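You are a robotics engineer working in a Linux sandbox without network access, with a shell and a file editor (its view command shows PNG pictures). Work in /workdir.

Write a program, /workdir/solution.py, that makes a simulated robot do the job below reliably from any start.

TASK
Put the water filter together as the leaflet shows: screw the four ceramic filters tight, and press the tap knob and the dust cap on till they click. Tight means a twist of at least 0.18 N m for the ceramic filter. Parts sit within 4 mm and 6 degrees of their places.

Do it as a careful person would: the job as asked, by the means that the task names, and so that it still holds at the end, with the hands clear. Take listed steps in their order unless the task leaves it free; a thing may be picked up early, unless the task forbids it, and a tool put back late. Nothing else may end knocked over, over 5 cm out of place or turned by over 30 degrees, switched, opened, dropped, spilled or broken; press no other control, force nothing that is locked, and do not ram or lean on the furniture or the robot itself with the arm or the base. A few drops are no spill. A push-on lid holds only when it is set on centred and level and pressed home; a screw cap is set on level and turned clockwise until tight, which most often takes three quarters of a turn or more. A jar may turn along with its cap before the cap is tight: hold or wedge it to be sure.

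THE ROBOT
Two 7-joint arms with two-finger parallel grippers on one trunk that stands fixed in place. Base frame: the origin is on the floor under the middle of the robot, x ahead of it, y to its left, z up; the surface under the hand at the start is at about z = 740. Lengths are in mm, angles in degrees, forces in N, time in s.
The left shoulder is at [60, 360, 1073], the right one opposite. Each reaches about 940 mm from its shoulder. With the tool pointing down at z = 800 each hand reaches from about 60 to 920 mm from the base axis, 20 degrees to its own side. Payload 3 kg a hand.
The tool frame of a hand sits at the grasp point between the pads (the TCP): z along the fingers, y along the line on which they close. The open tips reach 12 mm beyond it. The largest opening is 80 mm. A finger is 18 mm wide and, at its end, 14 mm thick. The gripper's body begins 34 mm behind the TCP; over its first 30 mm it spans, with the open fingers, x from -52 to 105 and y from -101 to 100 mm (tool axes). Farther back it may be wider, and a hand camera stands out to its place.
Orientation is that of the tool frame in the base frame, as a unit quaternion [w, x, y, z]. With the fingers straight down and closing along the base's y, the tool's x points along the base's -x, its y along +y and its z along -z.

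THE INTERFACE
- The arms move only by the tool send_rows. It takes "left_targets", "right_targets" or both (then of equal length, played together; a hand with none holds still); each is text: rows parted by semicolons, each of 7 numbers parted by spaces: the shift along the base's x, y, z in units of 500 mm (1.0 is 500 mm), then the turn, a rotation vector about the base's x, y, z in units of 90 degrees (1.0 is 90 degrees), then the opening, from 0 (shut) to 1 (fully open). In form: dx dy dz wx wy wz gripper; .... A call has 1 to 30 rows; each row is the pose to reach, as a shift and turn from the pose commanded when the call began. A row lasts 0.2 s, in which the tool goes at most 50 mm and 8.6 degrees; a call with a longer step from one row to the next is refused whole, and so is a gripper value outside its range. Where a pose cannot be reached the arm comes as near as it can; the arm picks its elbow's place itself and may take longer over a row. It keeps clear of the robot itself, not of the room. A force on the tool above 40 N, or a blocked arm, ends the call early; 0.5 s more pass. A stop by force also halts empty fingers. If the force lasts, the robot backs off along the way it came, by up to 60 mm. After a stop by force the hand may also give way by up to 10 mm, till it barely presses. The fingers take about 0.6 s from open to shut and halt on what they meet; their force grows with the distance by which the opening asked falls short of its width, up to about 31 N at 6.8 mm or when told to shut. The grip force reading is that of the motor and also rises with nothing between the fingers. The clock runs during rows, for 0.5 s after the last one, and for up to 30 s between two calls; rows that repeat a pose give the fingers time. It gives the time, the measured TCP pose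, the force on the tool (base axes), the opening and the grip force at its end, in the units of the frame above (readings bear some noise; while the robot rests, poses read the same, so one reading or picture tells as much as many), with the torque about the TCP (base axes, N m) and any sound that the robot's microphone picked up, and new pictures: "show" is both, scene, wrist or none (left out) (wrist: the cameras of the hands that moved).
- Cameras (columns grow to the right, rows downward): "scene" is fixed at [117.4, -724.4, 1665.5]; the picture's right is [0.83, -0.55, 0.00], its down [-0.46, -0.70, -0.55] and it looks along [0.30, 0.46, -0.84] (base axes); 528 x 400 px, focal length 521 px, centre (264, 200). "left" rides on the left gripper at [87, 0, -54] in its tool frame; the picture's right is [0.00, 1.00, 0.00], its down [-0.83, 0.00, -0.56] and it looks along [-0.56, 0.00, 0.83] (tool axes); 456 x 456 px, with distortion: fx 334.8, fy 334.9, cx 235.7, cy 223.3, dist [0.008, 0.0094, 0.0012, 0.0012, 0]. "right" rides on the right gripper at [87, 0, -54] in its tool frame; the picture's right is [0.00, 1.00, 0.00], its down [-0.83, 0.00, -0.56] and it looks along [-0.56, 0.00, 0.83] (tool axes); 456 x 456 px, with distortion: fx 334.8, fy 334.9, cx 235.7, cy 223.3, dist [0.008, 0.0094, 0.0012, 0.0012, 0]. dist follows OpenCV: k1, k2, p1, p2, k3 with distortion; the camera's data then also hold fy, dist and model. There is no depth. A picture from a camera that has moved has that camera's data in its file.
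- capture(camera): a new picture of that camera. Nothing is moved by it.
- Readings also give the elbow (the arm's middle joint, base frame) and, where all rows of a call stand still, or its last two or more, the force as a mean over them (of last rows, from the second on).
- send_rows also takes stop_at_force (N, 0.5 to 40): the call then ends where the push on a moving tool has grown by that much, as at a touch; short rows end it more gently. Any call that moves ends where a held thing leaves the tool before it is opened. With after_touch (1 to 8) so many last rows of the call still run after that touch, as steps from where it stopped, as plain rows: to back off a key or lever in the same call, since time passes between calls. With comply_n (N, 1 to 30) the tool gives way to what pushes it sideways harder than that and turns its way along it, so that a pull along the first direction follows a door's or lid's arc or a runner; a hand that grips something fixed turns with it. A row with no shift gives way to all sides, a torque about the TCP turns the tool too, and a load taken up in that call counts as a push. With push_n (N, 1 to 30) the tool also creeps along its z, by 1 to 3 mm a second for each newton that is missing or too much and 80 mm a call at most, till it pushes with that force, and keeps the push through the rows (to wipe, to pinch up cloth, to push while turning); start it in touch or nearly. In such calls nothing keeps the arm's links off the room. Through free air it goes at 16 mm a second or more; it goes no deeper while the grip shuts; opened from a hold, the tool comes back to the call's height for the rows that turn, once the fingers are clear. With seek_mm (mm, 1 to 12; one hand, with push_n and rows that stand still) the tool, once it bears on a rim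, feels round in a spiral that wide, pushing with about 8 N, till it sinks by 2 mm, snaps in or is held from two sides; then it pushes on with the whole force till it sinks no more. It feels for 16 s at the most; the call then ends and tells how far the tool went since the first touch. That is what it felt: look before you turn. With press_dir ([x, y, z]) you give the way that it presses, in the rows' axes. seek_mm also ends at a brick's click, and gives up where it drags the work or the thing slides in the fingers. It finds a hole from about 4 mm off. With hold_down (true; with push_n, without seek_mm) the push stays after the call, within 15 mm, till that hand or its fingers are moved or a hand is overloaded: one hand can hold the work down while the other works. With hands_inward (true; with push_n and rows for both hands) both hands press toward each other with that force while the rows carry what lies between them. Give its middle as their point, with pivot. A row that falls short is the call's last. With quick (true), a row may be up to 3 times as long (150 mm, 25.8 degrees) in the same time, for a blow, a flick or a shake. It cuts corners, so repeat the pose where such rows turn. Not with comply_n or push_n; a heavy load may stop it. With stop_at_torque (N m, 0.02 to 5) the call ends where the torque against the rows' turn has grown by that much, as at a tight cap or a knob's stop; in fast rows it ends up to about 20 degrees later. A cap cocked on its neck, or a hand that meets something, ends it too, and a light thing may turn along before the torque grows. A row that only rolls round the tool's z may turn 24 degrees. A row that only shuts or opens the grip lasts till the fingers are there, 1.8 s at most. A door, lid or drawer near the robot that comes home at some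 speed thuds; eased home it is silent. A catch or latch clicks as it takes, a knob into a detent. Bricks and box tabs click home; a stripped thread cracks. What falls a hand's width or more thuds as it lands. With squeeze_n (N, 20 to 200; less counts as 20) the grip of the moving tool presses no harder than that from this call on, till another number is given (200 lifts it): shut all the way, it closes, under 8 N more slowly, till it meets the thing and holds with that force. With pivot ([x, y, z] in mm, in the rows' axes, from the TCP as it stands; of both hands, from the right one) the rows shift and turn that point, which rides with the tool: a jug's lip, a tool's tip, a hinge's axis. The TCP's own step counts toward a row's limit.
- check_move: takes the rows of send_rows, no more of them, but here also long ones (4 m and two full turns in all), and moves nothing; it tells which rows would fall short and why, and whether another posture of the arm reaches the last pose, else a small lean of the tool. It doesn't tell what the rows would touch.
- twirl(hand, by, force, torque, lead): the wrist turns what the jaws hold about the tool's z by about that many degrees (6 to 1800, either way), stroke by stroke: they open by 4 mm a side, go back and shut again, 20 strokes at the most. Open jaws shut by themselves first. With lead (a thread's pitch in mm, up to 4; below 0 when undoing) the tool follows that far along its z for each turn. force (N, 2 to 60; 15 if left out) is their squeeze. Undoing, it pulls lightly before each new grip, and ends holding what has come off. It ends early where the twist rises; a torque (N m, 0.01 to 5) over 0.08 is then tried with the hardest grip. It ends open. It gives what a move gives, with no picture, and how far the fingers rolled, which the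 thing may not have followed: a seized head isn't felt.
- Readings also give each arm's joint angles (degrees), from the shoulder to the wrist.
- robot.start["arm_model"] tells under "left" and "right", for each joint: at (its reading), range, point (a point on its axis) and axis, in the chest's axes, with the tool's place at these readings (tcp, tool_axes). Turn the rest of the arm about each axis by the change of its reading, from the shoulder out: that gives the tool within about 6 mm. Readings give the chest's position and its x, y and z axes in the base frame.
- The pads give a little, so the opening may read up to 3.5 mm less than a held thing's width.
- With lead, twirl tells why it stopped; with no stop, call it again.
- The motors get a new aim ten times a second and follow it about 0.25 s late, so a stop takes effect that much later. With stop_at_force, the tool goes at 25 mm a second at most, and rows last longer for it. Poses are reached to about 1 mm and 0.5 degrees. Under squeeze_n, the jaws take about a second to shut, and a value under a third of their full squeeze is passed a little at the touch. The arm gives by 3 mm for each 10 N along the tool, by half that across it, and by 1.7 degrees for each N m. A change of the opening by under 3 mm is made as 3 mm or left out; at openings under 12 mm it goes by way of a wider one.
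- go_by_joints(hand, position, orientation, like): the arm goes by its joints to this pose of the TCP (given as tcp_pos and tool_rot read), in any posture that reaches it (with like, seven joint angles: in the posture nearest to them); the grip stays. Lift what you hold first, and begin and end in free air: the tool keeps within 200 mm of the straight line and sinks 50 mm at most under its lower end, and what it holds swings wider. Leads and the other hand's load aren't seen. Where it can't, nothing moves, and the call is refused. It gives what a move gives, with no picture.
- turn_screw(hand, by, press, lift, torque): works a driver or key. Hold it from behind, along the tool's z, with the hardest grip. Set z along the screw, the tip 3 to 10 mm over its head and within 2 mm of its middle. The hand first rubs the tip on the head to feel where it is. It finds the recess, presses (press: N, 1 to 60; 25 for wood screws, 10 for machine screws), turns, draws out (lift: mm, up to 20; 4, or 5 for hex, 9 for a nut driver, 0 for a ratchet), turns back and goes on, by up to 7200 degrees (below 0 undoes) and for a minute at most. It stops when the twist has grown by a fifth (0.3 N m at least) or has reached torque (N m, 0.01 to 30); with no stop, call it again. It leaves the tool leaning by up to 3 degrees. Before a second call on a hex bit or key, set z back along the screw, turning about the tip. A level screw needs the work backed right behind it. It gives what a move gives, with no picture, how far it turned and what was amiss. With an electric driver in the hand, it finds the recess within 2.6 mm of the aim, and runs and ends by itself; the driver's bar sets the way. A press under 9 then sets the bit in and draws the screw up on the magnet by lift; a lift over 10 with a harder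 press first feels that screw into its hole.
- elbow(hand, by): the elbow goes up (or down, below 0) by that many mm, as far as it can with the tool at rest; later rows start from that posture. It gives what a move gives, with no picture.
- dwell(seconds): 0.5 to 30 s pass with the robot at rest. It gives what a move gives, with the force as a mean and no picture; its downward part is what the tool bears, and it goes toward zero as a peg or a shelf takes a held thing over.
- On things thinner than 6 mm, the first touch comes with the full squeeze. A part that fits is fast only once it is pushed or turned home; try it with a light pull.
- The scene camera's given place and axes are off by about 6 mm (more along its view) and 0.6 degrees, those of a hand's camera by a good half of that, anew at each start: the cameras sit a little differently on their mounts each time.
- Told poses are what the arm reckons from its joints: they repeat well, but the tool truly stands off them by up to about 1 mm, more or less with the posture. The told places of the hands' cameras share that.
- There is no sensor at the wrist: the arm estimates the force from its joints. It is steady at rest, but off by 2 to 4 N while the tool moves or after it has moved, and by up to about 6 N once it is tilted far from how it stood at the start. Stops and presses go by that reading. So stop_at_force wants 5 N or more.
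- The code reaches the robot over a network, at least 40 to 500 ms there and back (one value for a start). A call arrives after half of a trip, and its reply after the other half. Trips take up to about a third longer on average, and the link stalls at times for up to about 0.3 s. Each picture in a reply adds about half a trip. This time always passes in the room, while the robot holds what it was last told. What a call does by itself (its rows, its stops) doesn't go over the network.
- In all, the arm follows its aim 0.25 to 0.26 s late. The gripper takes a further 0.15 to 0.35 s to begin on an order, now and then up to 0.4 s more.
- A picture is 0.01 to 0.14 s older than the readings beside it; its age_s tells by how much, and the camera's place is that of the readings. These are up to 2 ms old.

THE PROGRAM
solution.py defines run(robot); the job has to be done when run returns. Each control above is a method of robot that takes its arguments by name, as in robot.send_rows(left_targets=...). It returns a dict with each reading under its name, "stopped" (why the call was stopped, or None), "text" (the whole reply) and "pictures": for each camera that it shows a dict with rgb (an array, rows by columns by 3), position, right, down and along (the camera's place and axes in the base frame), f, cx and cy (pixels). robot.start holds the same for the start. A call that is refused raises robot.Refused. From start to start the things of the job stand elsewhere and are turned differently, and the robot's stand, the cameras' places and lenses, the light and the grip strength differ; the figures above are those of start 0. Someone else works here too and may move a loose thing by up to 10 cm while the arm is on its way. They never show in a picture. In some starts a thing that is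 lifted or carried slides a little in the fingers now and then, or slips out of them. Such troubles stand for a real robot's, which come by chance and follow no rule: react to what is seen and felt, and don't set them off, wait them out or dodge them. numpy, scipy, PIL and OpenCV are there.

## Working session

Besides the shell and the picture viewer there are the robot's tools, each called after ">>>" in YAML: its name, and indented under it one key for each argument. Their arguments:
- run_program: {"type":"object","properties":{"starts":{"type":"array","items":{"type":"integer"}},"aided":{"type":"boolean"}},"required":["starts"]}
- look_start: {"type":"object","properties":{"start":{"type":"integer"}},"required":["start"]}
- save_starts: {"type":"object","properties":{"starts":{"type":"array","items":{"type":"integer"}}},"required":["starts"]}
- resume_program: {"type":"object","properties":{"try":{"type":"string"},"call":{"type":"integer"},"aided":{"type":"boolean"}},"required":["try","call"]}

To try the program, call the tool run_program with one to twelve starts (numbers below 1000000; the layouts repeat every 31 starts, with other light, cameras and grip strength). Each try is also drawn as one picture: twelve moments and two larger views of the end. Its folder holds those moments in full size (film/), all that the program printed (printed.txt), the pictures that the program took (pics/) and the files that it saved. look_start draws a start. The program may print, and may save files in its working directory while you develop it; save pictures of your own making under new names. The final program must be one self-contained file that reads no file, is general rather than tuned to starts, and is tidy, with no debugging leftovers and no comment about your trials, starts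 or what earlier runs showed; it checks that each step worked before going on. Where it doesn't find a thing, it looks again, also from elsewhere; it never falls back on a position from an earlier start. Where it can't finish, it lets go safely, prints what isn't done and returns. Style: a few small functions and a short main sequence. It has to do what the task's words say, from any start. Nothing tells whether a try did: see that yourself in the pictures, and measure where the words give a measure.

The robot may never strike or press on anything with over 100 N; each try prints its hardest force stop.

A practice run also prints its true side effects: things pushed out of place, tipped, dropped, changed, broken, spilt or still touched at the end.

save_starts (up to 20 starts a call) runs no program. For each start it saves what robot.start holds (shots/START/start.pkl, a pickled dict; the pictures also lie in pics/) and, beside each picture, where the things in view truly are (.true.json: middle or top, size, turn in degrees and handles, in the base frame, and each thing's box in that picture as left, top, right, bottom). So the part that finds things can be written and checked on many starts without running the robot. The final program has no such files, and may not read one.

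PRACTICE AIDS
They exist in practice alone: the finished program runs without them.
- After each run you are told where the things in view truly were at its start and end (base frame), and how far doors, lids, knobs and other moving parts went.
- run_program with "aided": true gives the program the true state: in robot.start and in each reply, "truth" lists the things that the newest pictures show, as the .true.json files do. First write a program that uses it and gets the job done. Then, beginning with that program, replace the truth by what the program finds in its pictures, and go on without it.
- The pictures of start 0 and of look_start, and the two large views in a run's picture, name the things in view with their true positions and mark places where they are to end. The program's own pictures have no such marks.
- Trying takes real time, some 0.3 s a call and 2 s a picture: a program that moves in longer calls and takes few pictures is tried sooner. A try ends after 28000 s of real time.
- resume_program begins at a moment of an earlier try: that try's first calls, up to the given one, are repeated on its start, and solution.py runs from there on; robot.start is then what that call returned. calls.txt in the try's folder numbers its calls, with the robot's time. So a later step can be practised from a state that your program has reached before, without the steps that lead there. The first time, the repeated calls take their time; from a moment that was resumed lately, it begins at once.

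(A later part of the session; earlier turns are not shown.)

```bash
cd /workdir && cat src/i_steps.py
```

```text
# ---------------------------------------------------------------- the steps

SQUEEZED = {"washer": 26.8, "plug": 21}  # the openings to ask for with the soft parts
HIDING = ("knob", "plate", "lid")  # these hide their seat from the hand that holds them; the knob alone leaves the stack in view
PROUD = {"knob": 3, "cap": 5, "filter": 6}  # how far these stand out till they are pressed or screwed home
PITCH = 2
FEELERS = [np.zeros(3)] * 2 + [radius * turn(Z, yaw) @ X for radius, step in ((1.5, 60), (3, 40)) for yaw in range(0, 360, step)]


def check_grasp(arm, view):
    """Measures how the held part sits between the fingers. Most likely it has at most slid down a little."""
    part, downward = arm.held, arm.tool @ pose(rotation=turn(Y, heading(-arm.tool[2, [2, 0]])))
    squash = inverse(arm.grasp) @ np.diag([1, (arm.opening + 0.8) / arm.width if part.kind in SQUEEZED else 1, 1, 1]) @ arm.grasp
    seen = Part(part.kind, arm.tool @ arm.grasp @ squash)
    if knob := part.kind == "knob":  # it may have rolled between the fingers, and its round end would mislead a wide fit
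        shifts = np.outer(np.arange(-10, 10.1, 0.5), np.cross(arm.tool[:3, 1], part.axis))
        seen.T = moved(seen.T, shifts[rough_grades(seen, shifts, [view], np.ones((1, len(shifts)), bool)).argmax()])
    score = refine(seen, [view], arm.scene.things(), downward, seen.T, [0.3, 0.5, 2, 0.3, 0.3, 0.3], [2, 0.7, 6, 2, 10, 1], 0 if knob else 8, 0.2)
    log("grasp", part.kind, score, difference(arm.grasp, inverse(arm.tool) @ seen.T @ inverse(squash)).round(1), "opening", arm.opening)
    if score < 0.15 or not arm.gripping:
        raise Trouble(f"the {part.kind} is not in the hand as it should be")
    part.T = seen.T @ inverse(squash)
    arm.grasp, view.covers = inverse(arm.tool) @ part.T, [Part(part.kind, part.T)]


def locate(arm, base, views):
    if not arm.scene.locate(base, views) or agreement(base, views[-1:], arm.scene.things(base)) < 0.13:
        raise Trouble(f"the {base.kind} is not where it was")


def two_views(arm):
    """A view from here and one from farther back."""
    near = arm.view()
    arm.slide(backed(arm.tool, 45))
    return [near, arm.view()]


def preview(plan, seat):
    """Locates the seat with the empty hand, from where it is going to hover. Gives these views."""
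    arm = plan.arm
    put = put_plan(arm, plan.part, plan.grip, plan.width, seat)
    if not (put and put.final):
        return []
    arm.grip(80)
    arm.travel(pose(put.hover * Z) @ put.target @ plan.grip, put.q)
    locate(arm, named(arm.scene, seat.base), views := two_views(arm))
    return views


def shut(plan):
    """Shuts the fingers till they stay on the part; a soft one may give way at first."""
    for _ in range(3):
        if not all(plan.arm.grip(SQUEEZED.get(plan.part.kind, 0))["stopped"] for _ in range(3)) and plan.arm.gripping:
            return
        plan.arm.grip(plan.opening)
    raise Trouble(f"the fingers did not get hold of the {plan.part.kind}")


def take(plan):
    """Grips the part, looking at it again on the way."""
    arm, part, views = plan.arm, plan.part, []
    arm.grip(plan.opening)
    arm.travel(backed(part.T @ plan.grip, plan.look), plan.q)
    for distance in (30, 0):
        views.append(arm.view())
        before = part.T
        score = arm.scene.settle(part, views, snap=False)
        log("look", part.kind, score, grade(part, views[-1:], arm.scene.things(part)), difference(before, part.T).round(1))
        if score < (0.35 if distance else 0.25) or grade(part, views[-1:], arm.scene.things(part)) < 0.17:
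            raise Trouble(f"the {part.kind} is not where it was")
        goal = backed(part.T @ plan.grip, distance)
        arm.land(goal, 10)
        if np.linalg.norm(difference(arm.tool, goal)[:3]) > (3 if abs(part.axis[2]) > 0.6 else 8):
            raise Trouble(f"the hand did not get to the {part.kind}")
    miss = carry(inverse(arm.tool), goal[:3, 3]) * (1, 0, 1)
    shut(plan)
    log("gripped", arm.opening, plan.width, miss.round(1))
    arm.scene.loose.remove(part)
    arm.held, arm.grasp, arm.width, arm.source = part, pose(miss) @ inverse(plan.grip), plan.width, (arm.tool, arm.q)


def release(arm):
    """Opens the fingers a little and draws them back."""
    arm.held = None
    arm.ease()
    arm.grip(min(max(arm.opening, arm.width) + 9, 80))
    arm.slide(backed(arm.tool, 45), 10, stop_at_force=20)


def set_down(arm, put):
    """Sets the held part on the mat."""
    part = arm.held
    arm.travel(arm.carrying(put.target, put.hover), put.q)
    with contextlib.suppress(Trouble):
        check_grasp(arm, arm.view())
    arm.land(arm.carrying(put.target, -2), 8)
    log("down", difference(put.target, part.T).round(1))
    release(arm)
    part.T, part.detours = put.target, part.detours + 1
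    arm.scene.loose.append(part)


def lower(arm, target, deep):
    """Lowers the held part to less than deep above the target, feeling round for the way in where it meets a rim."""
    end = 0.5 if arm.held.kind == "washer" else -1.5  # the fingertips reach almost as low as a washer
    for shift in FEELERS:
        aim = pose(shift) @ target
        arm.slide(arm.carrying(aim, arm.held.T[2, 3] - aim[2, 3]))
        arm.slide(arm.carrying(aim, end), 2, stop_at_force=10)
        log("down", difference(target, arm.held.T).round(1), arm.push)
        if arm.clicked or arm.held.T[2, 3] - target[2, 3] < deep:
            return
        arm.slide(moved(arm.tool, 4 * Z))
    raise Trouble(f"the {arm.held.kind} does not go into its seat")


def press(arm, forces=(26,)):
    """Presses down, with one force after the other, till there is a click."""
    for force in forces:
        if not arm.clicked:
            arm.slide(moved(arm.tool, -15 * Z), 1, stop_at_force=force)
            arm.ease()
    return arm.clicked


def poke(arm, part):
    """Presses on the middle of the part's top with the lowest edge of the shut fingers till it clicks."""
    top = carry(part.T, part.shape.height * Z)
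    edge = arm.tool[:3, :3] @ [np.clip(-90 * arm.tool[2, 0], -8, 8), 0, 12]
    arm.grip(0)
    for height in (20, 2):
        arm.slide(pose(top + height * Z - edge, arm.tool[:3, :3]), 10, stop_at_force=10)
    press(arm, (26, 32, 38))
    arm.slide(moved(arm.tool, 20 * Z))
    return arm.clicked


def regrip(arm, position):
    """Opens the fingers, turns them back as far as the wrist allows and shuts them at that position."""
    arm.ease()
    arm.grip(max(38, arm.opening + 9))
    arm.slide(pose(position, arm.tool[:3, :3]))
    arm.roll(-np.clip(SWEEP - arm.leeway, 1, 270), 22)
    arm.grip(0)


def screw(arm, place):
    """Screws the held filter tight, stroke by stroke. The push keeps the plate and the tank from turning along."""
    proud = np.clip(arm.held.T[2, 3] - place[2, 3], 0, PROUD["filter"])
    arm.held, middle, snug = None, arm.tool[:2, 3], False
    for stroke in range(24):
        if not stroke or arm.leeway < 30 or arm.opening > 28:
            regrip(arm, [*middle, place[2, 3] + 78.5 + max(proud, 0)])
        if not 22 < arm.opening < 28:
            return False
        start, (sweep, step, twist) = heading(arm.tool[:, 0]), (28, 1.5, 0.35) if snug else (np.clip(arm.leeway, 10, SWEEP), 9, 0.26)
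        arm.rows(np.zeros((4, 6)), push_n=14)
        stopped = arm.roll(sweep, step, push_n=14, stop_at_torque=twist)["stopped"]
        proud -= PITCH * ((start - heading(arm.tool[:, 0]) + 30) % 360 - 30) / 360
        log("stroke", proud, arm.tool[:3, 3].round(1), arm.opening, arm.q.round())
        if snug and stopped and proud < 1.5:
            arm.rows(np.zeros((4, 6)), push_n=18)
            arm.roll(5, 1.5, push_n=18)
            return True
        snug = bool(stopped)
    return False


def sits(part, place):
    """Whether the part is in that place, if not yet fast."""
    off = part.middle - Part(part.kind, place).middle
    return np.hypot(*off[:2]) < 3.5 and abs(off[2]) < 4 + PROUD.get(part.kind, 0) and angle(part.axis, Z) < 6


def inspect(arm, part, place):
    """Checks by sight that the part has come to rest in its place."""
    score = refine(part, two_views(arm), arm.scene.things(part), pose(part.middle), place, [1.5, 1.5, 0.3, 0.1, 0.1, 2], [3, 3, 6, 8, 8, 3])
    log("inspect", part.kind, score, difference(place, part.T).round(1))
    return score > 0.25 and sits(part, place)


def insert(arm, seat, put, views):
    """Brings the held part into its seat. Gives its pose there."""
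    part, base = arm.held, named(arm.scene, seat.base)
    relative = inverse(base.T) @ put.target
    arm.travel(arm.carrying(put.target, put.hover), put.q)
    for _ in range(2):
        views.append(arm.view())
        check_grasp(arm, views[-1])
        if part.kind not in HIDING[1:]:
            locate(arm, base, views)
        arm.slide(arm.carrying(base.T @ relative, seat.entry), 10, stop_at_force=10)
    lower(arm, base.T @ relative, min(seat.entry - 6, 15) / 2 + PROUD.get(part.kind, 0) / 2)
    return base.T @ relative


def fasten(arm, place):
    """Makes the held part fast in its place, lets go of it and checks it."""
    scene, part = arm.scene, arm.held
    fast = part.kind in PROUD and (screw(arm, place) if part.kind == "filter" else press(arm))
    release(arm)
    if not fast and (not inspect(arm, part, place) or part.kind == "filter"):
        scene.loose.append(part)
        raise Trouble(f"the {part.kind} does not sit as it should")
    if not fast and part.kind in PROUD and not poke(arm, part):
        if scene.mishaps < 4:
            scene.loose.append(part)
            raise Trouble(f"the {part.kind} has not clicked yet")
        scene.flaws.append(f"the {part.kind} did not click")
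    part.T = place
    scene.stack.append(part)
    if part.kind == "filter":
        scene.locate(named(scene, "plate"), two_views(arm))


def shove(arms, parts):
    """Pushes one of the parts into the open."""
    for part, arm in sorted(itertools.product(parts, arms), key=lambda pair: -pair[1].sign * pair[0].middle[1]):
        starts, ends, costs = shoves(arm, part)
        costs, postures = arm.rate(ends, backed(starts, 70), costs)
        if np.isfinite(costs[best := costs.argmin()]):
            log("shove", part.kind, part.middle.round(), costs[best], arm.side, starts[best][:3, 3].round(), ends[best][:3, 3].round())
            arm.other.park()
            arm.grip(0)
            arm.travel(backed(starts[best], 70), postures[best])
            for goal in (starts[best], ends[best]):
                arm.slide(goal, 5, stop_at_force=12)
            return


def mount(arms, seat):
    """Fills the seat, by way of a spot on the mat if the part has to be stood up or gripped anew.
    If the part is hemmed in, its neighbours are set aside first, or it is pushed into the open."""
    scene = arms[0].scene
    for _ in range(5):
        parts, place = [part for part in scene.loose if part.kind == seat.kind], place_of(scene, seat)
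        if not parts:
            raise Trouble(f"no {seat.kind} was found")
        parts = [part for part in parts if np.linalg.norm(part.middle - Part(part.kind, place).middle) < 40] or parts
        plan = choose(arms, parts, seat) or choose(arms, blockers(arms, parts, seat), None)
        if not plan:
            shove(arms, parts)
            raise Trouble(f"the {seat.kind} could not be gripped where it was")
        arm, goal = plan.arm, seat if plan.part.kind == seat.kind else None
        arm.other.park()
        views = preview(plan, seat) if goal and seat.kind in HIDING else []
        take(plan)
        arm.clicked = False
        if goal and seat.kind != "plate" and sits(arm.held, place):
            return fasten(arm, place)
        arm.slide(moved(arm.tool, 45 * Z), 10)
        check_grasp(arm, arm.view())
        put = put_plan(arm, arm.held, inverse(arm.grasp), arm.width, goal)
        if not put:
            raise Trouble(f"there is no place for the {arm.held.kind} as it is held")
        log("put", put.cost, put.final, put.target[:3, 3].round(), put.q.round())
        if put.final:
            return fasten(arm, insert(arm, seat, put, views))
        set_down(arm, put)
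    raise Trouble(f"no grip brings the {seat.kind} to its seat")


def mismatch(arm, aims, upper, lower, shift, yaw):
    """Locates the stack by one of its upper parts. Gives how far a lower one is shifted and turned against that."""
    scene, views = arm.scene, look_round(arm, aims)
    if len(views) < len(aims):
        raise Trouble("the hand cannot look round the stack")
    locate(arm, named(scene, upper), views)
    part = named(scene, lower)
    seen = Part(lower, part.T)
    score = track(seen, views, scene.things(part), named(scene, "tank").T, shift, yaw)
    log("mismatch", lower, score, difference(part.T, seen.T).round(1))
    if score < 0.3:
        raise Trouble(f"the {lower} is not seen in its place")
    return difference(part.T, seen.T)


def skew(arm):
    """How far the tank, told by its knob, is turned against the plate."""
    tank = named(arm.scene, "tank").T
    toward = heading(-tank[:, 0]) + ASIDE[arm.scene.mishaps]
    return mismatch(arm, [(carry(tank, (45, 0, 130)), 280, toward + aside, 66) for aside in (-70, 70)], "plate", "knob", 0, 40)[5]


def overhang(arm):
    """The level shift that would bring the cap over the middle of the tank."""
    aims = [(named(arm.scene, "plate").middle, 400, ASIDE[arm.scene.mishaps] + aside, 38) for aside in (-65, 0, 65)]
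    return mismatch(arm, aims, "cup", "tank", 8, 4)[:3] * (1, 1, 0)


def square(arms):
    """Screwing turns the plate a little on the tank. Two fingers between the filters' heads turn it back."""
    arm = min(arms, key=lambda arm: arm.parked)
    plate, play = named(arm.scene, "plate"), 14.5  # the fingers turn so far before they meet the heads
    arm.grip(59)
    for _ in range(3):
        if abs(degrees := skew(arm)) < 2:
            return
        goals = spun(plate.T @ pose(97 * Z, DOWN), 90)
        goal = goals[arm.go_near(backed(goals, 40), np.zeros(4))]
        arm.slide(goal, 5, stop_at_force=10)
        arm.roll(-degrees - np.copysign(play, degrees), 1.5, stop_at_force=15)
        arm.scene.move_stack(plate, plate.T @ pose(rotation=turn(Z, degrees)))
        arm.roll(np.copysign(play, degrees), 5)
        arm.slide(backed(arm.tool, 40))
    arm.scene.flaws += ["the plate is not square on the tank"] * int(abs(skew(arm)) > 4)


def centre(arms):
    """The play of the joints adds up towards the top. The hand takes the cap back over the middle of the tank."""
    arm, cap = arms[0], named(arms[0].scene, "cap")
    arm.grip(80)
    for _ in range(3):
        if np.linalg.norm(shift := overhang(arm)) < 1.5:
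            return
        arm.go_near(spun(cap.T @ pose(60 * Z, DOWN), 30), np.zeros(12))
        locate(arm, named(arm.scene, "cup"), [arm.view()])
        arm.land(pose(carry(cap.T, 17 * Z), arm.tool[:3, :3]), 10)
        arm.grip(0)
        arm.slide(moved(arm.tool, shift), 1, stop_at_force=8)
        arm.grip(80)
        arm.slide(backed(arm.tool, 45))
    arm.scene.flaws += ["the top is not over the middle of the tank"] * int(np.linalg.norm(overhang(arm)) > 3.5)


# ---------------------------------------------------------------- getting over trouble

def let_go(arm):
    """Sets down what the hand still holds, if need be where it came from, or else draws the hand back."""
    part, arm.held = arm.held, None
    arm.grip(arm.asked)
    if not (part and arm.gripping):
        return release(arm)
    arm.held = part
    arm.slide(moved(arm.tool, 45 * Z), 10, stop_at_force=20)
    tool, q = arm.source
    set_down(arm, put_plan(arm, part, inverse(arm.grasp), arm.width, None) or Put(0, tool @ arm.grasp, 45, q, False))


def recover(arms, seat):
    """Empties the hands and looks again: first round the place of the trouble and at the stack, then all over the table."""
    scene, place = arms[0].scene, place_of(arms[0].scene, seat)
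    perched = [moved(place, seat.entry / 2 * Z, turn(Z, yaw) @ (25, 0, 0)) for yaw in range(0, 360, 60)]
    hunches = [Part(seat.kind, T) for T in [place] + perched]
    for arm in [arm for arm in arms if not arm.parked]:
        spot = scene.floor(arm.tool[None, :2, 3])[0]
        let_go(arm)
        looker = max(arms, key=lambda arm: arm.sign * spot[1])
        aims = [(spot, 330, ASIDE[scene.mishaps] + azimuth, elevation) for azimuth, elevation in ((-60, 62), (0, 82), (60, 62))]
        scene.update(look_round(looker, aims + [(scene.stack[-1].middle, 380, ASIDE[scene.mishaps], 65)]), hunches)
    doubtful = [part for part in scene.loose if part.kind == seat.kind]
    if scene.mishaps > 2 or not doubtful:
        views, scene.loose = sweep(arms), [part for part in scene.loose if part not in doubtful]
        scene.update(views, hunches + doubtful)


def persist(arms, step, *arguments):
    """Tries a step several times."""
    scene = arms[0].scene
    for scene.mishaps in range(len(ASIDE)):
        try:
            if scene.mishaps and arguments:
                recover(arms, *arguments)
            return step(arms, *arguments)
        except Trouble as trouble:
            print("Trouble:", trouble)
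            log("TROUBLE", trouble)
    raise Trouble(f"the step '{step.__name__}' kept failing")


def withdraw(arms):
    """Lets go of everything and takes the hands away."""
    for arm in sorted(arms, key=lambda arm: arm.parked):
        try:
            if arm.held or not arm.parked:
                let_go(arm)
            arm.park()
        except Trouble as trouble:
            arm.scene.flaws.append(str(trouble))


def run(robot):
    scene = Scene()
    arms = Arm(robot, "right", scene), Arm(robot, "left", scene)
    arms[0].other, arms[1].other = arms[1], arms[0]
    try:
        persist(arms, survey)
        for seat in SEATS:
            if seat.kind == "clear":
                try:
                    persist(arms, square)
                except Trouble:
                    scene.flaws.append("the plate could not be checked for being square")
            persist(arms, mount, seat)
        persist(arms, centre)
    except Trouble as trouble:
        scene.flaws += [str(trouble)] + [f"{seat.kind} not mounted" for seat in SEATS[max(len(scene.stack) - 1, 0):]]
        withdraw(arms)
    print("Not done: " + "; ".join(scene.flaws) if scene.flaws else "The water filter is put together.")
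```

```bash
cd /workdir && cat tmp/hem.py && cat src/f_hand.py
```

```text
"""kinematic test of mount() for hemmed-in parts: python hem.py case..."""
import sys,glob,pickle,time,os
import numpy as np
src=''.join(open(f).read() for f in sorted(glob.glob(os.environ.get('SRC','/workdir/src')+'/[a-z]_*.py')))
VERB=os.environ.get('V')
def log(*a):
    if VERB: print('    ',*a)
exec(src)
np.set_printoptions(suppress=True,linewidth=170,precision=1)
class Done(Exception): pass
def build(L,axis,yaw,seat_index,mat=None):
    class R: start=pickle.load(open(f'/workdir/shots/{L}/start.pkl','rb'))
    sc=Scene();sc.stack=[Part('tank',pose([*axis,MAT],turn(Z,yaw)))];mat=mat or axis
    foot=mat[0]-60+180+45;n=np.array([-.866,0,.5]);sc.fixtures=[Block(pose([foot,-310,TABLE],np.c_[-Y,np.cross(n,-Y),n])@pose([0,140,-98]),[225,180,100])]
    sc.mat=Block(pose([mat[0]-60,mat[1],TABLE]),[180,460,9])
    for seat in SEATS[:seat_index]: sc.stack.append(Part(seat.kind,place_of(sc,seat)))
    arms=Arm(R,'right',sc),Arm(R,'left',sc);arms[0].other,arms[1].other=arms[1],arms[0]
    for a in arms:
        a.tool=a.berth;c,q=a.rate(a.berth[None],a.berth[None],np.zeros(1));a.q=q[0]
    return sc,arms
def put(sc,kind,xy,lying=None):
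    p=Part(kind,resting(kind,np.eye(3) if lying is None else turn(Z,lying)@turn(Y,90),np.r_[xy,MAT]))
    return p
def case(name):
    if name.startswith('324'):
        sc,arms=build(14,(489,71),180-11,11);seat=SEATS[11]
        sc.loose=[put(sc,'filter',(391,183),3) if name=='324a' else put(sc,'filter',(465,168),-9),put(sc,'cup',(463,208) if name=='324a' else (482,214)),put(sc,'plug',(475,323)),put(sc,'lid',(342,360)),put(sc,'clear',(534,550)),put(sc,'cap',(320,-169))]
        return sc,arms,seat
    if name.startswith('323'):
        sc,arms=build(13,(480.5,60),180,0,(540,120));seat=SEATS[0]
        sc.loose=[put(sc,'knob',(389,71),int(name[4:])),put(sc,'black',(336,62)),put(sc,'beige',(316,4)),put(sc,'plate',(645,386)),put(sc,'cup',(383,204)),put(sc,'lid',(383,427)),put(sc,'filter',(426,-55),111),put(sc,'filter',(525,-125),163),put(sc,'washer',(568,-21)),put(sc,'washer',(315,-153)),put(sc,'cap',(330,-90))]
        return sc,arms,seat
    rng=np.random.default_rng(int(name));i=rng.choice([0,0,0,1,4,7,8,11,11,11,14,15,16]);seat=SEATS[i]
    sc,arms=build(int(name)%31,(rng.uniform(480,590),rng.uniform(-80,120)),rng.choice([180,180,180,90,-90]),i)
    tank=sc.stack[0]
    def drop(kind,centre,lo,hi,want):
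        for _ in range(999):
            lying=rng.uniform(0,360) if kind in('knob','filter') or kind in('plug','beige') and rng.random()<.6 else None
            a=rng.uniform(0,360) if rng.random()<.7 or not want else heading(tank.T[:,0])+rng.uniform(-20,20)
            p=put(sc,kind,centre+rng.uniform(lo,hi)*(turn(Z,a)@X)[:2],lying);sk=np.insert(carry(p.T,p.shape.skin),3,0,axis=1)
            if gaps(sk,sc.things()).min()>1 and sc.mat.distance(p.middle*[1,1,0]+745*Z)<0: sc.loose.append(p);return p
    p=drop(seat.kind,tank.T[:2,3],85,150,True)
    later=[s.kind for s in SEATS[i+1:] if s.kind!=seat.kind]
    for k in rng.permutation(sorted(set(later)))[:rng.integers(0,4)]: drop(str(k),p.middle[:2],40,150,False)
    return sc,arms,seat
ACT=[]
def preview(*a): return []
def take(plan):
    arm,part=plan.arm,plan.part;arm.scene.loose.remove(part);arm.held,arm.grasp,arm.width,arm.tool=part,inverse(plan.grip),plan.width,part.T@plan.grip
def check_grasp(*a): pass
def insert(*a): raise Done
fasten=insert
def set_down(arm,put):
    part=arm.held;arm.held=None;part.T,part.detours=put.target,part.detours+1;arm.scene.loose.append(part);ACT.append('move '+part.kind)
def slide(arm,goal,step=25,**o):
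    if not arm.held and o.get('stop_at_force') and arm.asked==0:
        way=goal[:3,3]-arm.tool[:3,3]
        if abs(way[2])<1:
            tip=carry(arm.tool,9*Z);d=np.linalg.norm(way);sc=arm.scene
            def touch(p):
                for s in np.arange(0,d,2):
                    if p.distance(tip+s*way/d)<11: return s
                return d
            p=min(sc.loose+sc.stack[:1],key=touch);s=d-touch(p)
            if p in sc.loose: p.T=moved(p.T,s*way/d)
            else: sc.move_stack(p,moved(p.T,s*way/d))
            ACT.append('push %s %d@%d s%d'%(p.kind,s,angle(way,p.axis),angle(arm.tool[:3,2],-Z)))
    arm.tool=goal
def travel(arm,goal,q): arm.tool=goal
def grip(arm,o): arm.asked=o
Arm.slide,Arm.travel,Arm.grip,Arm.park,Arm.view=slide,travel,grip,lambda a:0,lambda a:0
def one(name):
    sc,arms,seat=case(name);p=sc.loose[0];t0=time.time();ACT.clear();tank=sc.stack[0];r=carry(inverse(tank.T),p.middle)
    head='%s %s r%d az%d %s n%s'%(name,p.kind,np.hypot(*r[:2]),heading(r),'up' if p.axis[2]>.6 else 'ax%d'%angle(p.axis,(p.middle-tank.middle)*[1,1,0]),[q.kind for q in sc.loose[1:4]])
    res='FAIL'
    for sc.mishaps in range(8):
        n=len(ACT)
        try: mount(arms,seat)
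        except Done: res='ok';break
        except Trouble as e:
            if len(ACT)==n: break
    print(res,head,'m%d'%sc.mishaps,ACT,'%ds'%(time.time()-t0),flush=True)
if __name__=='__main__':
    for name in sys.argv[1:]: one(name)


SWEEP = 250


def crowding(room, least, easy):
    """A cost that is nothing for more room than easy and endless for less than least."""
    return np.where(room < least, np.inf, 6 * (np.maximum(easy - room, 0) / (easy - least)) ** 2)


class Arm:
    """One arm with its hand and camera. While it holds a part, grasp is that part's pose in the tool frame,
    width its size between the fingers and source the pose and posture in which it was taken.
    The offset brings the TCP's readings into line with the places told for the camera."""

    def __init__(self, robot, side, scene):
        self.robot, self.side, self.scene, self.sign = robot, side, scene, 1 if side == "left" else -1
        self.linkage, self.camera, self.asked = Linkage(robot.start, side), Camera(robot.start["pictures"][side]), 80
        self.berth = pose([330, 560 * self.sign, 1220], turn(Z, 30 * self.sign) @ DOWN)
        self.columns = [Block(pose(self.linkage.points[1] * (1, mirror, 1) - 170 * Z), [0, 0, 170], margin)
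                        for mirror, margin in ((1, 80), (-1, 148))]  # the two arms stand on these
        self.other, self.held, self.grasp, self.source, self.barred = None, None, None, None, []
        self.width, self.clicked, self.offset, self.chance = 0, False, np.zeros(3), np.random.default_rng(0)
        self.note(robot.start)

    def note(self, reply):
        side = self.side
        self.tool = pose(reply[side + "_tcp_pos"] + self.offset, Rotation.from_quat(np.roll(reply[side + "_tool_rot"], -1)).as_matrix())
        self.q, self.opening = np.array(reply[side + "_joint angles"]), reply[side + "_opening"]
        self.push = reply[side + "_contact_force"][2]
        self.clicked |= bool(re.search("heard:.*(snap|click)", reply["text"]))
        if self.held:
            self.held.T = self.tool @ self.grasp
            if "left the tool" in (reply["stopped"] or ""):
                part, self.held = self.held, None
                raise Trouble(f"the {part.kind} slipped")
        return reply

    def call(self, control, **arguments):
        try:
            return self.note(getattr(self.robot, control)(**arguments))
        except self.robot.Refused as refusal:
            raise Refusal(f"the {self.side} arm refused: {refusal}") from None

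    def rows(self, changes, **options):
        text = ";".join(" ".join(f"{value:.5f}" for value in (*change / np.repeat([500, 90], 3), self.asked / 80)) for change in changes)
        return self.call("send_rows", **{self.side + "_targets": text}, **options)

    def slide(self, goal, step=25, **options):
        """Moves the tool straight to the goal, by at most step in each row."""
        change = difference(self.tool, goal)
        count = min(int(max(np.linalg.norm(change[:3]) / step, np.linalg.norm(change[3:]) / 6)) + 1, 30)
        return self.rows(np.outer(np.arange(1, count + 1) / count, change), **options)

    def land(self, goal, force):
        """Slides to the goal more and more slowly, so that a touch near it is gentle."""
        self.rows(np.outer(1 - np.linspace(1, 0, 15)[1:] ** 2, difference(self.tool, goal)), stop_at_force=force)

    def grip(self, opening, **options):
        self.asked = opening
        return self.rows(np.zeros((3, 6)), **options)

    @property
    def gripping(self):
        return self.opening > self.asked + 0.5

    def ease(self):
        """Takes most of a lasting downward push off."""
        if self.push > 3:
            self.rows([np.r_[0.25 * self.push * Z, 0, 0, 0]])

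    def roll(self, degrees, step, **options):
        """Turns the tool clockwise as seen from above."""
        return self.rows(np.outer(np.linspace(0, degrees, int(abs(degrees) / step) + 2)[1:], [0, 0, 0, 0, 0, -1]), **options)

    @property
    def leeway(self):
        """How far the wrist may still turn clockwise, out of its whole SWEEP."""
        return SWEEP / 2 + self.sign * (self.q[6] - (self.linkage.low[6] + self.linkage.high[6]) / 2)

    def carrying(self, target, height):
        """The tool's pose with the held part that high above the target."""
        return pose(height * Z) @ target @ inverse(self.grasp)

    def view(self):
        picture = self.robot.capture(camera=self.side)["pictures"][self.side]
        change = carry(camera_pose(picture), TCP) - self.tool[:3, 3]
        self.offset, self.tool = self.offset + change, moved(self.tool, change)
        return View(picture, self.camera, self.tool, self.opening)

    def load(self):
        """Spheres in the tool frame that cover the hand and what it holds."""
        skin = carry(self.grasp, some(150, self.held.shape.skin)[0]) if self.held else np.zeros((0, 3))
        return np.r_[hand_spheres(self.opening), np.insert(skin, 3, 2, axis=1)]

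    def bulk(self, q):
        """For each posture, spheres that roughly cover the forearm and the hand."""
        return np.concatenate([self.linkage.spheres(q), placed(self.linkage.forward(q)[0], np.array([[0, 0, -60, 115]]))], axis=1)

    def own_gaps(self, q):
        """For each posture, about how far the arm keeps from the columns and from the other arm."""
        own, other = self.bulk(q), self.other.bulk(self.other.q[None])[0]
        apart = np.linalg.norm(own[:, :, None, :3] - other[:, :3], axis=3) - own[:, :, None, 3] - other[:, 3]
        return np.minimum(apart.min((1, 2)), gaps(own[:, :-1], self.columns).min(1))

    def rate(self, goals, starts, costs, slack=1):
        """Adds to the costs of tool poses that of the best posture in which the arm slides there from the starts.
        Gives these costs and the postures at the starts. Poses that exceed the best by the slack are passed over."""
        totals, chosen = np.full(len(goals), np.inf), np.zeros((len(goals), 7))
        for batch in np.array_split(np.argsort(costs), len(costs) // 80 + 1):
            batch = batch[costs[batch] < totals.min() + slack]
            if not len(batch):
                break
            postures, strain = self.linkage.postures(goals[batch])
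            index, variant = np.nonzero(np.isfinite(strain))
            if not len(index):
                continue
            q, strain, index = postures[index, variant], strain[index, variant], batch[index]
            q_start, reached = self.linkage.solve(starts[index], q)
            room = gaps(self.linkage.spheres(q), self.scene.things() + self.scene.ground + self.columns).min(1)
            total = (costs[index] + np.maximum(strain, self.linkage.strain(q_start)) + np.where(reached, 0, np.inf)
                     + crowding(room, 5, 40) + np.abs(q - self.q).sum(1) / 400 + 2 * self.scene.mishaps * self.chance.random(len(q))
                     + sum(30 * (np.abs(q_start - barred).max(1) < 20) for barred in self.barred))
            for i in np.argsort(-total):
                totals[index[i]], chosen[index[i]] = total[i], q_start[i]
        return totals, chosen

    def route_cost(self, route):
        """Grows with the length of a way through these postures, the more where it runs low or near things."""
        q = np.concatenate([np.linspace(a, b, int(np.abs(b - a).max() / 2) + 2) for a, b in zip(route, route[1:])])
        balls = np.concatenate([placed(self.linkage.forward(q)[0], self.load()), self.linkage.spheres(q)], axis=1)
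        room = gaps(balls, self.scene.things() + self.scene.ground).min(1)
        if room.min() < min(8, room[0] - 1, room[-1] - 1):
            return np.inf
        room = np.minimum(room, self.own_gaps(q) + 10)
        steps = np.diff(balls[:, :, :3], axis=0)
        low = np.maximum(MAT + 130 - balls[1:, :, 2].min(1), 0) / 20
        return (np.linalg.norm(steps, axis=2).max(1) * (1 + (np.maximum(50 - room[1:], 0) / 12) ** 2)
                + np.linalg.norm(steps[:, :, :2], axis=2).max(1) * low).sum() + 60 * len(route)

    def roomier(self, tool, reach):
        """No shift if the hand has room at this pose, or else the level one of that length that gives it the most."""
        shifts = np.array([pose()] + [pose(reach * turn(Z, yaw) @ X) for yaw in range(0, 360, 30)])
        return shifts[gaps(placed(shifts @ tool, self.load()), self.scene.things()).min(1).clip(max=40).argmax()]

    def routes(self, q, attempt):
        """Ways to the posture q: straight, or raised at the start, the middle and the end; wider ones with each attempt."""
        ends = np.array([self.q, (self.q + q) / 2, q])
        raised = np.array([self.roomier(pose(40 * Z) @ tool, 40 + 15 * attempt) @ pose(height * Z) @ tool
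                           for tool in self.linkage.forward(ends)[0] for height in (30, 110, 200, 320)])
        scattered = np.repeat(ends, 4, axis=0) + 6 * attempt * self.chance.normal(size=(12, 7))
        starts, middles, finishes = self.linkage.solve(raised, scattered)[0].reshape(3, 4, 7)
        routes = [[self.q, *a, *b, q] for a in ([], *starts[:, None]) for b in ([], *finishes[:, None])]
        routes += [[self.q, starts[0], a, b, q] for a, b in zip(starts[2:], finishes[:2])]
        routes += [[self.q, a, b, finishes[0], q] for a, b in zip(starts[:2], finishes[2:])]
        return routes + [[self.q, a, middle, b, q] for a, b in zip(starts, finishes) for middle in middles[1:]]

    def travel(self, goal, q):
        """Takes the tool to the goal, in about that posture, over whatever is in the way."""
        for attempt in range(6):
            routes = self.routes(q, attempt)
            costs = [self.route_cost(route) * (1 + attempt * self.chance.random()) for route in routes]
            if np.isfinite(min(costs)):
                with contextlib.suppress(Refusal):
                    return self.follow(routes[np.argmin(costs)], goal)
        self.barred.append(q)
        raise Trouble(f"the {self.side} arm finds no free way")

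    def follow(self, route, goal):
        stops = np.concatenate([np.linspace(a, b, int(np.abs(b - a).max() / 60) + 2)[1:] for a, b in zip(route, route[1:])])
        for tool, posture in zip([*self.linkage.forward(stops)[0][:-1], goal], stops):
            reply = self.call("go_by_joints", hand=self.side, position=(tool[:3, 3] - self.offset).tolist(), like=posture.tolist(),
                              orientation=np.roll(Rotation.from_matrix(tool[:3, :3]).as_quat(), 1).tolist())
            if reply["stopped"]:
                raise Trouble(f"the {self.side} arm was stopped: {reply['stopped']}")

    def go_near(self, goals, costs):
        """Travels to the cheapest of the tool poses that is in free air. Gives its index."""
        room = gaps(placed(goals, self.load()), self.scene.things() + self.scene.ground + self.columns).min(1)
        costs, postures = self.rate(goals, goals, costs + crowding(room, 15, 50))
        if not np.isfinite(costs.min()):
            raise Trouble(f"the {self.side} arm cannot get there")
        self.travel(goals[costs.argmin()], postures[costs.argmin()])
        return costs.argmin()

    def look_at(self, point, distance, azimuth=0, elevation=70):
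        """A view of the point from about that distance, looking along about that direction."""
        changes = np.array(list(itertools.product((0, 40, 100), (0, -15, 15, -35, 35, -60, 60), (0, -10, 10, -20, -30))))
        goals = []
        for far, aside, down in changes + (distance, azimuth, elevation):
            looking, hand = turn(Z, aside) @ turn(Y, down) @ X, turn(Z, aside) @ turn(Y, down - 56) @ DOWN
            goals.append(pose(point - far * looking - hand @ [87, 0, -54], hand))
        self.go_near(np.array(goals), np.abs(changes) @ [0.04, 0.08, 0.15])
        return self.view()

    @property
    def parked(self):
        return np.linalg.norm(self.tool[:3, 3] - self.berth[:3, 3]) < 20

    def park(self):
        """Goes out of the other arm's way."""
        if not self.parked:
            self.go_near(self.berth[None], np.zeros(1))
```

```bash
cd /workdir && cat src/a_head.py src/e_scene.py src/g_survey.py; cat mk.sh mkclean.sh; ls runs | tail -15
```

```text
"""Assembles the water filter in the order of its leaflet. Lengths are in mm, poses are 4x4 matrices."""
import collections
import contextlib
import copy
import itertools
import re
from functools import cached_property

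import cv2
import numpy as np
from numpy.linalg import inv as inverse
from scipy import ndimage
from scipy.spatial.transform import Rotation

TABLE, MAT = 740.0, 749.0
X, Y, Z = np.eye(3)


class Trouble(Exception):
    """A step did not work out."""


class Refusal(Trouble):
    """The robot would not make a move."""


# ---------------------------------------------------------------- poses

def unit(v):
    return v / (np.linalg.norm(v, axis=-1, keepdims=True) + 1e-12)


def turn(axis, degrees):
    return Rotation.from_rotvec(np.multiply(axis, degrees), degrees=True).as_matrix()


def pose(position=(0, 0, 0), rotation=np.eye(3)):
    T = np.eye(4)
    T[:3, :3], T[:3, 3] = rotation, position
    return T


def carry(T, points):
    return np.asarray(points, float) @ T[:3, :3].T + T[:3, 3]


def moved(T, shift, degrees=(0, 0, 0)):
    """T shifted along the base's axes and turned about its own origin."""
    return pose(T[:3, 3] + shift, turn(degrees, 1) @ T[:3, :3])


def difference(A, B):
    """The shift and the turn (a rotation vector in degrees) that lead from A to B."""
    return np.r_[B[:3, 3] - A[:3, 3], Rotation.from_matrix(B[:3, :3] @ A[:3, :3].T).as_rotvec(degrees=True)]


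def angle(u, v):
    return np.degrees(np.arctan2(np.linalg.norm(np.cross(u, v)), np.dot(u, v)))


def aligning(u, v):
    """The shortest rotation that takes direction u to direction v."""
    return turn(unit(np.cross(u, v) + 1e-9 * X), angle(u, v))


def heading(v):
    return np.degrees(np.arctan2(v[1], v[0]))


# ---------------------------------------------------------------- the scene

COUNTS = {"plate": 1, "lid": 1, "clear": 1, "filter": 4, "black": 1, "beige": 1, "cap": 1, "cup": 1, "plug": 1, "knob": 1, "washer": 4}
FLOORS = {"tank": 50, "plate": 11, "lid": 11}
LEAFLET_LINES = np.linspace(-203, 203, 5)  # the upright lines between its pictures


def gaps(balls, things):
    """The distance of each sphere (x, y, z, radius) from the nearest of the things."""
    found = np.full(balls.shape[:-1], 99.0)
    for thing in things:
        found = np.minimum(found, thing.distance(balls[..., :3]) - balls[..., 3])
    return found


def grid(step, low=(180, -750), high=(950, 750)):
    return np.stack(np.meshgrid(*[np.arange(a, b, step) for a, b in zip(low, high)], indexing="ij"), -1).astype(float)


def find_mat(views):
    """The green mat, as a block."""
    places = np.insert(grid(3), 2, MAT, axis=2)
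    green = sum(view.colours[-1][view.cells(places)] * view.free[view.cells(places)] for view in views)
    seen = sum(view.free[view.cells(places)] for view in views)
    labels, count = ndimage.label(ndimage.binary_opening(green > 0.45 * seen, iterations=2))
    large = np.bincount(labels.ravel())[labels] * (labels > 0) > 500
    if not large.any():
        raise Trouble("the mat was not found")
    middle, size, yaw = cv2.minAreaRect(np.float32(places[large, :2]))
    return Block(pose([*middle, TABLE], turn(Z, yaw)), [size[0] / 2 + 1, size[1] / 2 + 1, MAT - TABLE])


def feature_points(views):
    """Points in space where features that match between two views meet."""
    sift, matcher, found = cv2.SIFT_create(contrastThreshold=0.02), cv2.BFMatcher(), []
    features = [sift.detectAndCompute(np.uint8(view.image.mean(2).clip(0, 255)), view.free) for view in views]
    for (a, (keys_a, marks_a)), (b, (keys_b, marks_b)) in itertools.combinations(zip(views, features), 2):
        if min(len(keys_a), len(keys_b)) < 2:
            continue
        pairs = [(keys_a[best.queryIdx].pt, keys_b[best.trainIdx].pt)
                 for best, second in matcher.knnMatch(marks_a, marks_b, k=2) if best.distance < 0.8 * second.distance]
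        pixels = np.reshape(pairs, (-1, 2, 2))
        ray_a, ray_b, base = a.rays(pixels[:, 0]), b.rays(pixels[:, 1]), b.eye - a.eye
        normal = np.cross(ray_a, ray_b)
        length = (np.cross(base, ray_b) * normal).sum(1) / ((normal ** 2).sum(1) + 1e-9)
        good = (np.abs(unit(normal) @ base) < 3) & (np.linalg.norm(normal, axis=1) > 0.15) & (length > 80) & (length < 900)
        found.extend(a.eye + (length[:, None] * ray_a)[good])
    return np.reshape(found, (-1, 3))


def find_leaflet(views, mat):
    """The leaflet's leaning board with the room behind it, as a list of at most one block."""
    points = feature_points(views)
    points = points[(points[:, 2] > MAT + 10) & (mat.distance(points * [1, 1, 0] + TABLE * Z) > 10)]
    best, chance = points[:0], np.random.default_rng(0)
    for _ in range(1500 * (len(points) > 20)):
        a, b, c = points[chance.choice(len(points), 3, replace=False)]
        normal = unit(np.cross(b - a, c - a))
        near = np.abs((points - a) @ normal) < 4
        if 0.2 < abs(normal[2]) < 0.75 and near.sum() > len(best):
            best = points[near]
    if len(best) < 20:
        return []
    normal = np.linalg.svd(best - best.mean(0), full_matrices=False)[2][2]
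    normal *= np.sign(normal[2])
    sideways = unit(np.cross(Z, normal))
    frame = pose(best.mean(0), np.c_[sideways, np.cross(normal, sideways), normal])
    foot, across = (TABLE - frame[2, 3]) / frame[2, 1], np.arange(-400, 400, 2)
    places = carry(frame, box_corners(across, foot + np.arange(20, 160, 4), [0]).reshape(len(across), -1, 3))
    shown = [view.free[view.cells(places)] for view in views]
    lines = sum(seen * ndimage.convolve1d(np.log(view.image[view.cells(places)].mean(2) + 20), [1, 0, -2, 0, 1], axis=0)
                for view, seen in zip(views, shown)) / (sum(shown) + 0.5)
    lines = ndimage.maximum_filter1d(np.median(lines, axis=1), 3)
    grid_lines = sum(np.interp(across + offset, across, lines) for offset in LEAFLET_LINES)
    covered = (np.abs(carry(inverse(frame), best)[:, 0] - across[:, None]) < LEAFLET_LINES[-1] + 10).sum(1)
    middle = across[np.argmax(grid_lines * covered ** 2.0)]
    return [Block(frame @ pose([middle, foot + 140, -98]), [LEAFLET_LINES[-1] + 22, 180, 100])]


def attitudes(kind, fallen):
    """The ways in which a part of this kind may rest; more of them if it may have fallen."""
    upright = [turn(Z, yaw) for yaw in {"tank": range(0, 360, 20), "plate": range(0, 90, 15)}.get(kind, [0])]
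    lying = [turn(Z, yaw) @ turn(Y, 90) for yaw in range(0, 360, 15)]
    if fallen and kind in ("knob", "cup", "cap"):
        return upright + lying + [turn(Y, 180)]
    return upright + lying * (kind in ("knob", "black", "beige", "filter", "plug") or fallen > 1 and kind == "washer")


def resting(kind, rotation, place):
    """The pose of a part that rests with its middle above that place."""
    shape = SHAPES[kind]
    return pose([*(place - rotation @ Z * shape.height / 2)[:2], place[2] - shape.lowest(rotation)], rotation)


class Scene:
    """What is known of the table: the mat, the leaflet, the stack that is built so far and the loose parts."""

    def __init__(self):
        self.mat, self.stack, self.loose = Block(pose([550, 0, TABLE]), [1, 1, 1]), [], []
        self.mishaps, self.flaws = 0, []
        self.fixtures = [Block(pose([600, 0, TABLE]), [400, 800, 200])]  # all the room that is not yet seen

    @property
    def ground(self):
        return [self.mat, Block(pose([600, 0, TABLE - 50]), [2000, 2000, 50])]

    def things(self, *without):
        return [thing for thing in self.fixtures + self.stack + self.loose if thing not in without]

    def floor(self, places):
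        """The points under these places (x, y) on which something would come to rest."""
        points = np.insert(places, 2, MAT - 1, axis=1)
        points[:, 2] = np.where(self.mat.distance(points) < 0, MAT, TABLE)
        for part in self.stack:
            if part.kind in FLOORS:
                points[np.linalg.norm(places - part.middle[:2], axis=1) < 72, 2] = part.T[2, 3] + FLOORS[part.kind]
        return points

    def guesses(self, kind, views, count):
        """The best rough matches for a part of this kind."""
        shape, found, best = SHAPES[kind], [], []
        places = self.floor(grid(4 if shape.radius < 50 else 6).reshape(-1, 2))
        places = places[np.all(np.abs(places - self.mat.T[:3, 3]) < np.abs(self.mat.T[:3, :3]) @ self.mat.half + (110, 260, 999), axis=1)]
        middles = places + Z * min(shape.radius, shape.height / 2)
        seen = np.array([view.sees(middles, self.things()) for view in views])
        likely = sum(shown * view.hints(shape, middles) for view, shown in zip(views, seen)) > 0.6 * seen.sum(0)
        places, seen = places[likely], seen[:, likely]
        tiles = np.unique(places // (160, 160, 40), axis=0, return_inverse=True)[1]
        for tile in np.unique(tiles):
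            inside = tiles == tile
            middle = places[inside].mean(0)
            useful = np.argsort(-seen[:, inside].mean(1) * [1 + unit(view.eye - middle)[2] for view in views])[:4]
            for rotation in attitudes(kind, self.mishaps):
                grades = rough_grades(Part(kind, resting(kind, rotation, middle)), places[inside] - middle,
                                      [views[i] for i in useful], seen[useful][:, inside])
                found += [(grades[i], places[inside][i], rotation) for i in np.argsort(-grades)[:12] if grades[i] > 0.07]
        for _, place, rotation in sorted(found, key=lambda guess: -guess[0]):
            part = Part(kind, resting(kind, rotation, place))
            if len(best) < count and all(np.linalg.norm(part.middle - other.middle) > 25 or part.axis @ other.axis < 0 for other in best):
                best.append(part)
        return best

    def leaning(self, part, rotation):
        """The pose in which a part comes to rest across the mat's edge, if on the flat it is turned so."""
        poses = []
        for axis, lean in itertools.product(self.mat.T[:3, :2].T, range(-30, 31)):
            T = resting(part.kind, turn(axis, lean) @ rotation, np.r_[part.middle[:2], TABLE])
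            points = carry(T, part.shape.skin)
            over = self.mat.distance(points * [1, 1, 0] + (MAT - 1) * Z) < 0
            poses.append(moved(T, np.max(MAT - points[over, 2], initial=0) * Z))
        return min(poses, key=lambda T: carry(T, part.shape.height / 2 * Z)[2])

    def settle(self, part, views, snap=True):
        """Fits a roughly known part to the views, most likely lying or standing flat. Gives its grade.
        With snap, it is then set right down on the floor."""
        floor = self.floor(np.r_[[part.middle], part.middle + 1.2 * (carry(part.T, part.shape.skin) - part.middle)][:, :2])
        level = np.sign(part.axis[2]) * Z if abs(part.axis[2]) > 0.7 else unit(part.axis * [1, 1, 0])
        flat = resting(part.kind, aligning(part.axis, level) @ part.T[:3, :3], floor[0])
        uneven, slope = np.ptp(floor[:, 2]) > 0, 7 if max(part.shape.radius, part.shape.height) > 50 else 22
        others, wide, rotation = self.things(part), [4, 4, 4, slope, slope, 8], part.T[:3, :3]
        score = refine(part, views, others, pose(part.middle), flat, [4, 4, 0.4 if snap else 1, 0.1, 0.1, 8], wide, 8 if uneven else 3)
        if uneven and score < 0.7 and floor[0, 2] <= MAT:
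            tilted = Part(part.kind, self.leaning(part, flat[:3, :3]))
            second = refine(tilted, views, others, pose(tilted.middle), tilted.T, [3, 3, 1.5, 2, 2, 8], wide, 3)
            score, part.T = (second, tilted.T) if second > score + 0.04 else (score, part.T)
        for _ in range(3 * (self.mishaps > 0 and part.kind != "tank" and 0.1 < score < 0.5)):
            askew = Part(part.kind, part.T)
            second = refine(askew, views, others, pose(part.middle), part.T, wide, [10, 10, 12, 20, 20, 20]) - 0.06
            if second <= score:
                break
            score, part.T = second, askew.T
        if len(part.shape.solids) == 1:  # a round part keeps its roll, and with it the grip that is planned on it
            part.T = pose(part.T[:3, 3], aligning(rotation @ Z, part.axis) @ rotation)
        sunk = floor[:, 2].min() - part.T[2, 3] - part.shape.lowest(part.T[:3, :3])
        if snap and -3 < sunk < 5:
            part.T = moved(part.T, sunk * Z)
        return score

    def has_room(self, part, found):
        """Whether the part overlaps neither the known things nor those just found."""
        skin = carry(part.T, part.shape.skin)
        return (all((thing.distance(skin) < -2).mean() < 0.05 for thing in self.things() + found)
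                and all(np.linalg.norm(other.middle - part.middle) > (6 if other.kind == part.kind or other in self.stack else 18)
                        for other in self.loose + self.stack + found))

    def showing(self, part, views):
        """The nearest of the views that show most of the part."""
        points, others = some(30, carry(part.T, part.shape.skin + 2 * part.shape.normals))[0], self.things(part)
        bare = max(np.sum(gaps(np.insert(points, 3, 0, axis=1), others) > 0), 15)
        shown = [view for view in views if view.sees(points, others).sum() > 0.6 * bare]
        return sorted(shown, key=lambda view: np.linalg.norm(view.eye - part.middle))[:4]

    def sift(self, graded, least):
        """Those of the graded parts that reach the least grade and leave room for each other, the best first."""
        found = []
        for score, part in sorted(graded, key=lambda entry: -entry[0]):
            if score > least and self.has_room(part, found):
                found.append(part)
        return found

    def search(self, kind, views, count, hunches=()):
        """Up to so many parts of this kind that the views show and that are not yet known."""
        graded = []
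        for part in [part for part in hunches if part.kind == kind] + self.guesses(kind, views, 2 * count + 15):
            if len(graded) > 2 * count + 3 and len(self.sift(graded, 0.5)) >= count:
                break
            if near := self.showing(part, views):
                hollow = kind == "cap" and part.axis[2] < -0.7  # its closed side has no edge that the hollow one lacks
                graded.append((self.settle(part, near) * (1 + 0.18 * hollow), part))
        return self.sift(graded, 0.2 if kind == "tank" else 0.35)[:count]

    def move_stack(self, part, T):
        """Moves the whole stack so that this part of it has the pose T."""
        change = T @ inverse(part.T)
        for member in self.stack:
            member.T = change @ member.T

    def locate(self, base, views):
        """Measures where the stack stands, by one of its parts and those on top of it; the fittings on a round
        body tell its turn. Tells whether the part was seen."""
        members = [part for part in self.stack[self.stack.index(base):] if part.shape.clear == base.shape.clear]
        if base.kind == "plate" and len(members) <= len(STUDS):  # the washers' play and the bare threads' shading would mislead
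            members, views = [base], [view.evened() for view in views]
        seen = Part(base.kind, moved(base.T, (MAT - self.stack[0].T[2, 3]) * Z), joined(members))
        others, keyed = self.things(*members), base.kind in ("tank", "plate")
        score = track(seen, views, others, seen.T, 12, 16 * keyed)
        log("base", base.kind, score, difference(base.T, seen.T).round(1))
        if score < 0.3:
            return False
        if keyed:
            body, *fittings = seen.shape.solids
            body, seen = Part(base.kind, seen.T, Shape(body)), Part(base.kind, seen.T, Shape(*fittings))
            track(seen, views, others + [body], seen.T, 0, 6)
            log("turn", difference(body.T, seen.T).round(1))
            seen.T = pose(body.T[:3, 3], seen.T[:3, :3])
        self.move_stack(base, seen.T)
        return True

    def find_tank(self, views):
        """Looks for the tank anywhere in the views; what is built on it goes with it. The tap and the
        colours of the sockets tell which way it faces; if they don't, it has not turned."""
        known, self.stack = self.stack, []
        found = self.search("tank", views, 1)
        near, self.stack = found and self.showing(found[0], views), known or found
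        if not near:
            raise Trouble("the tank was not found")
        body, *fittings = SHAPES["tank"].solids
        yaws = heading(self.stack[0].T[:, 0]), heading(found[0].T[:, 0]), heading(-found[0].T[:, 0])
        poses = [pose([*found[0].T[:2, 3], MAT], turn(Z, yaw)) for yaw in yaws]
        grades = [grade(Part("tank", T, Shape(*fittings)), near, [Part("tank", T, Shape(body))]) for T in poses]
        log("tank", np.round(yaws), np.round(grades, 2))
        self.move_stack(self.stack[0], poses[np.argmax(np.add(grades, (0.1, 0, 0)))])

    def update(self, views, hunches=()):
        """Forgets the loose parts that the views don't bear out, and looks in them for all that are missing."""
        base = [part for part in self.stack if part.kind in FLOORS][-1]
        if (near := self.showing(base, views)) and not self.locate(base, near):
            self.find_tank(views)
        for part in self.loose[:]:
            if (near := self.showing(part, views)) and self.settle(part, near) < 0.35:
                self.loose.remove(part)
        for kind, count in COUNTS.items():
            if missing := count - sum(part.kind == kind for part in self.stack + self.loose):
                self.loose += self.search(kind, views, missing, hunches)

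# ---------------------------------------------------------------- finding things

ASIDE = (0, 25, -25, 45, -45, 10, -10, 35)  # each new attempt at a step looks from another direction


def look_round(arm, aims):
    """The views that the arm gets of the aims, each (point, distance, azimuth, elevation)."""
    arm.other.park()
    views = []
    for aim in aims:
        try:
            views.append(arm.look_at(*aim))
        except Trouble as trouble:
            print("One view is left out:", trouble)
    return views


def sweep(arms):
    """Views of the whole mat and its surroundings."""
    middle, aside, views = arms[0].scene.mat.T[:3, 3], ASIDE[arms[0].scene.mishaps], []
    for arm in arms:
        views += look_round(arm, [(middle + (x, y * arm.sign, 0), 400, azimuth * arm.sign + aside, elevation) for x, y, azimuth, elevation in
                                  ((0, 460, 0, 80), (110, 400, 10, 55), (-20, 270, 0, 85), (110, 220, -15, 55), (0, 50, 0, 80))])
    return views


def calibrate(arm, tank):
    """Finds the tilt of the arm's camera from views all round the tank. Gives these views."""
    aside = ASIDE[arm.scene.mishaps] - 35 * arm.sign
    views = look_round(arm, [(tank.middle + 20 * Z, 250, azimuth + aside, elevation)
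                             for azimuth, elevation in ((-80, 66), (0, 50), (80, 66), (0, 85))])
    if len(views) < 3:
        raise Trouble(f"the {arm.side} hand cannot look round the tank")
    for windows, tilting in (((12, 8, 5), False), ((8, 5, 4, 3, 2, 2, 1.5), True)):
        fit(tank, tank.T, [5, 5, 0.3, 0.1, 0.1, 5], views, (), windows, calibrate=tilting)
    log("calibration", arm.side, agreement(tank, views), (arm.camera.pads - PADS).round(2), arm.camera.tilt.round(2))
    if agreement(tank, views) < 0.4:
        raise Trouble(f"the {arm.side} camera could not be calibrated on the tank")
    return views


def survey(arms):
    """Finds the mat, the leaflet, the tank and the loose parts."""
    scene, aside = arms[0].scene, ASIDE[arms[0].scene.mishaps]
    views = [view for arm in arms for view in look_round(arm, [([540, 260 * arm.sign, MAT], 540, aside, 75)])]
    scene.mat = find_mat(views)
    views += sweep(arms[::-1])
    for arm in arms:
        arm.camera.find_pads([view for view in views if view.camera is arm.camera])
    scene.fixtures = find_leaflet(views, scene.mat)
    scene.find_tank(views)
    views += [view for arm in arms for view in calibrate(arm, scene.stack[0])]
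    scene.mat = find_mat(views)
    scene.fixtures = find_leaflet(views, scene.mat) or scene.fixtures
    scene.update(views)
#!/bin/sh
cd /workdir && cat src/[a-z]_*.py tmp/dev_head2.py tmp/dev_main.py "$@" > solution.py
#!/bin/sh
cd /workdir && cat src/[a-z]_*.py | grep -v -E '^\s*(if best: )?log\(|^\s*before = part\.T$' > solution.py && python -m py_compile solution.py && ! grep -n '[^.]\blog(' solution.py
044_start322
044_start346
045_start318
046_start318
047_start318
048_start318
049_start318
050_start276
050_start318
051_start323
051_start324
051_start325
051_start326
051_start327
051_start349
```

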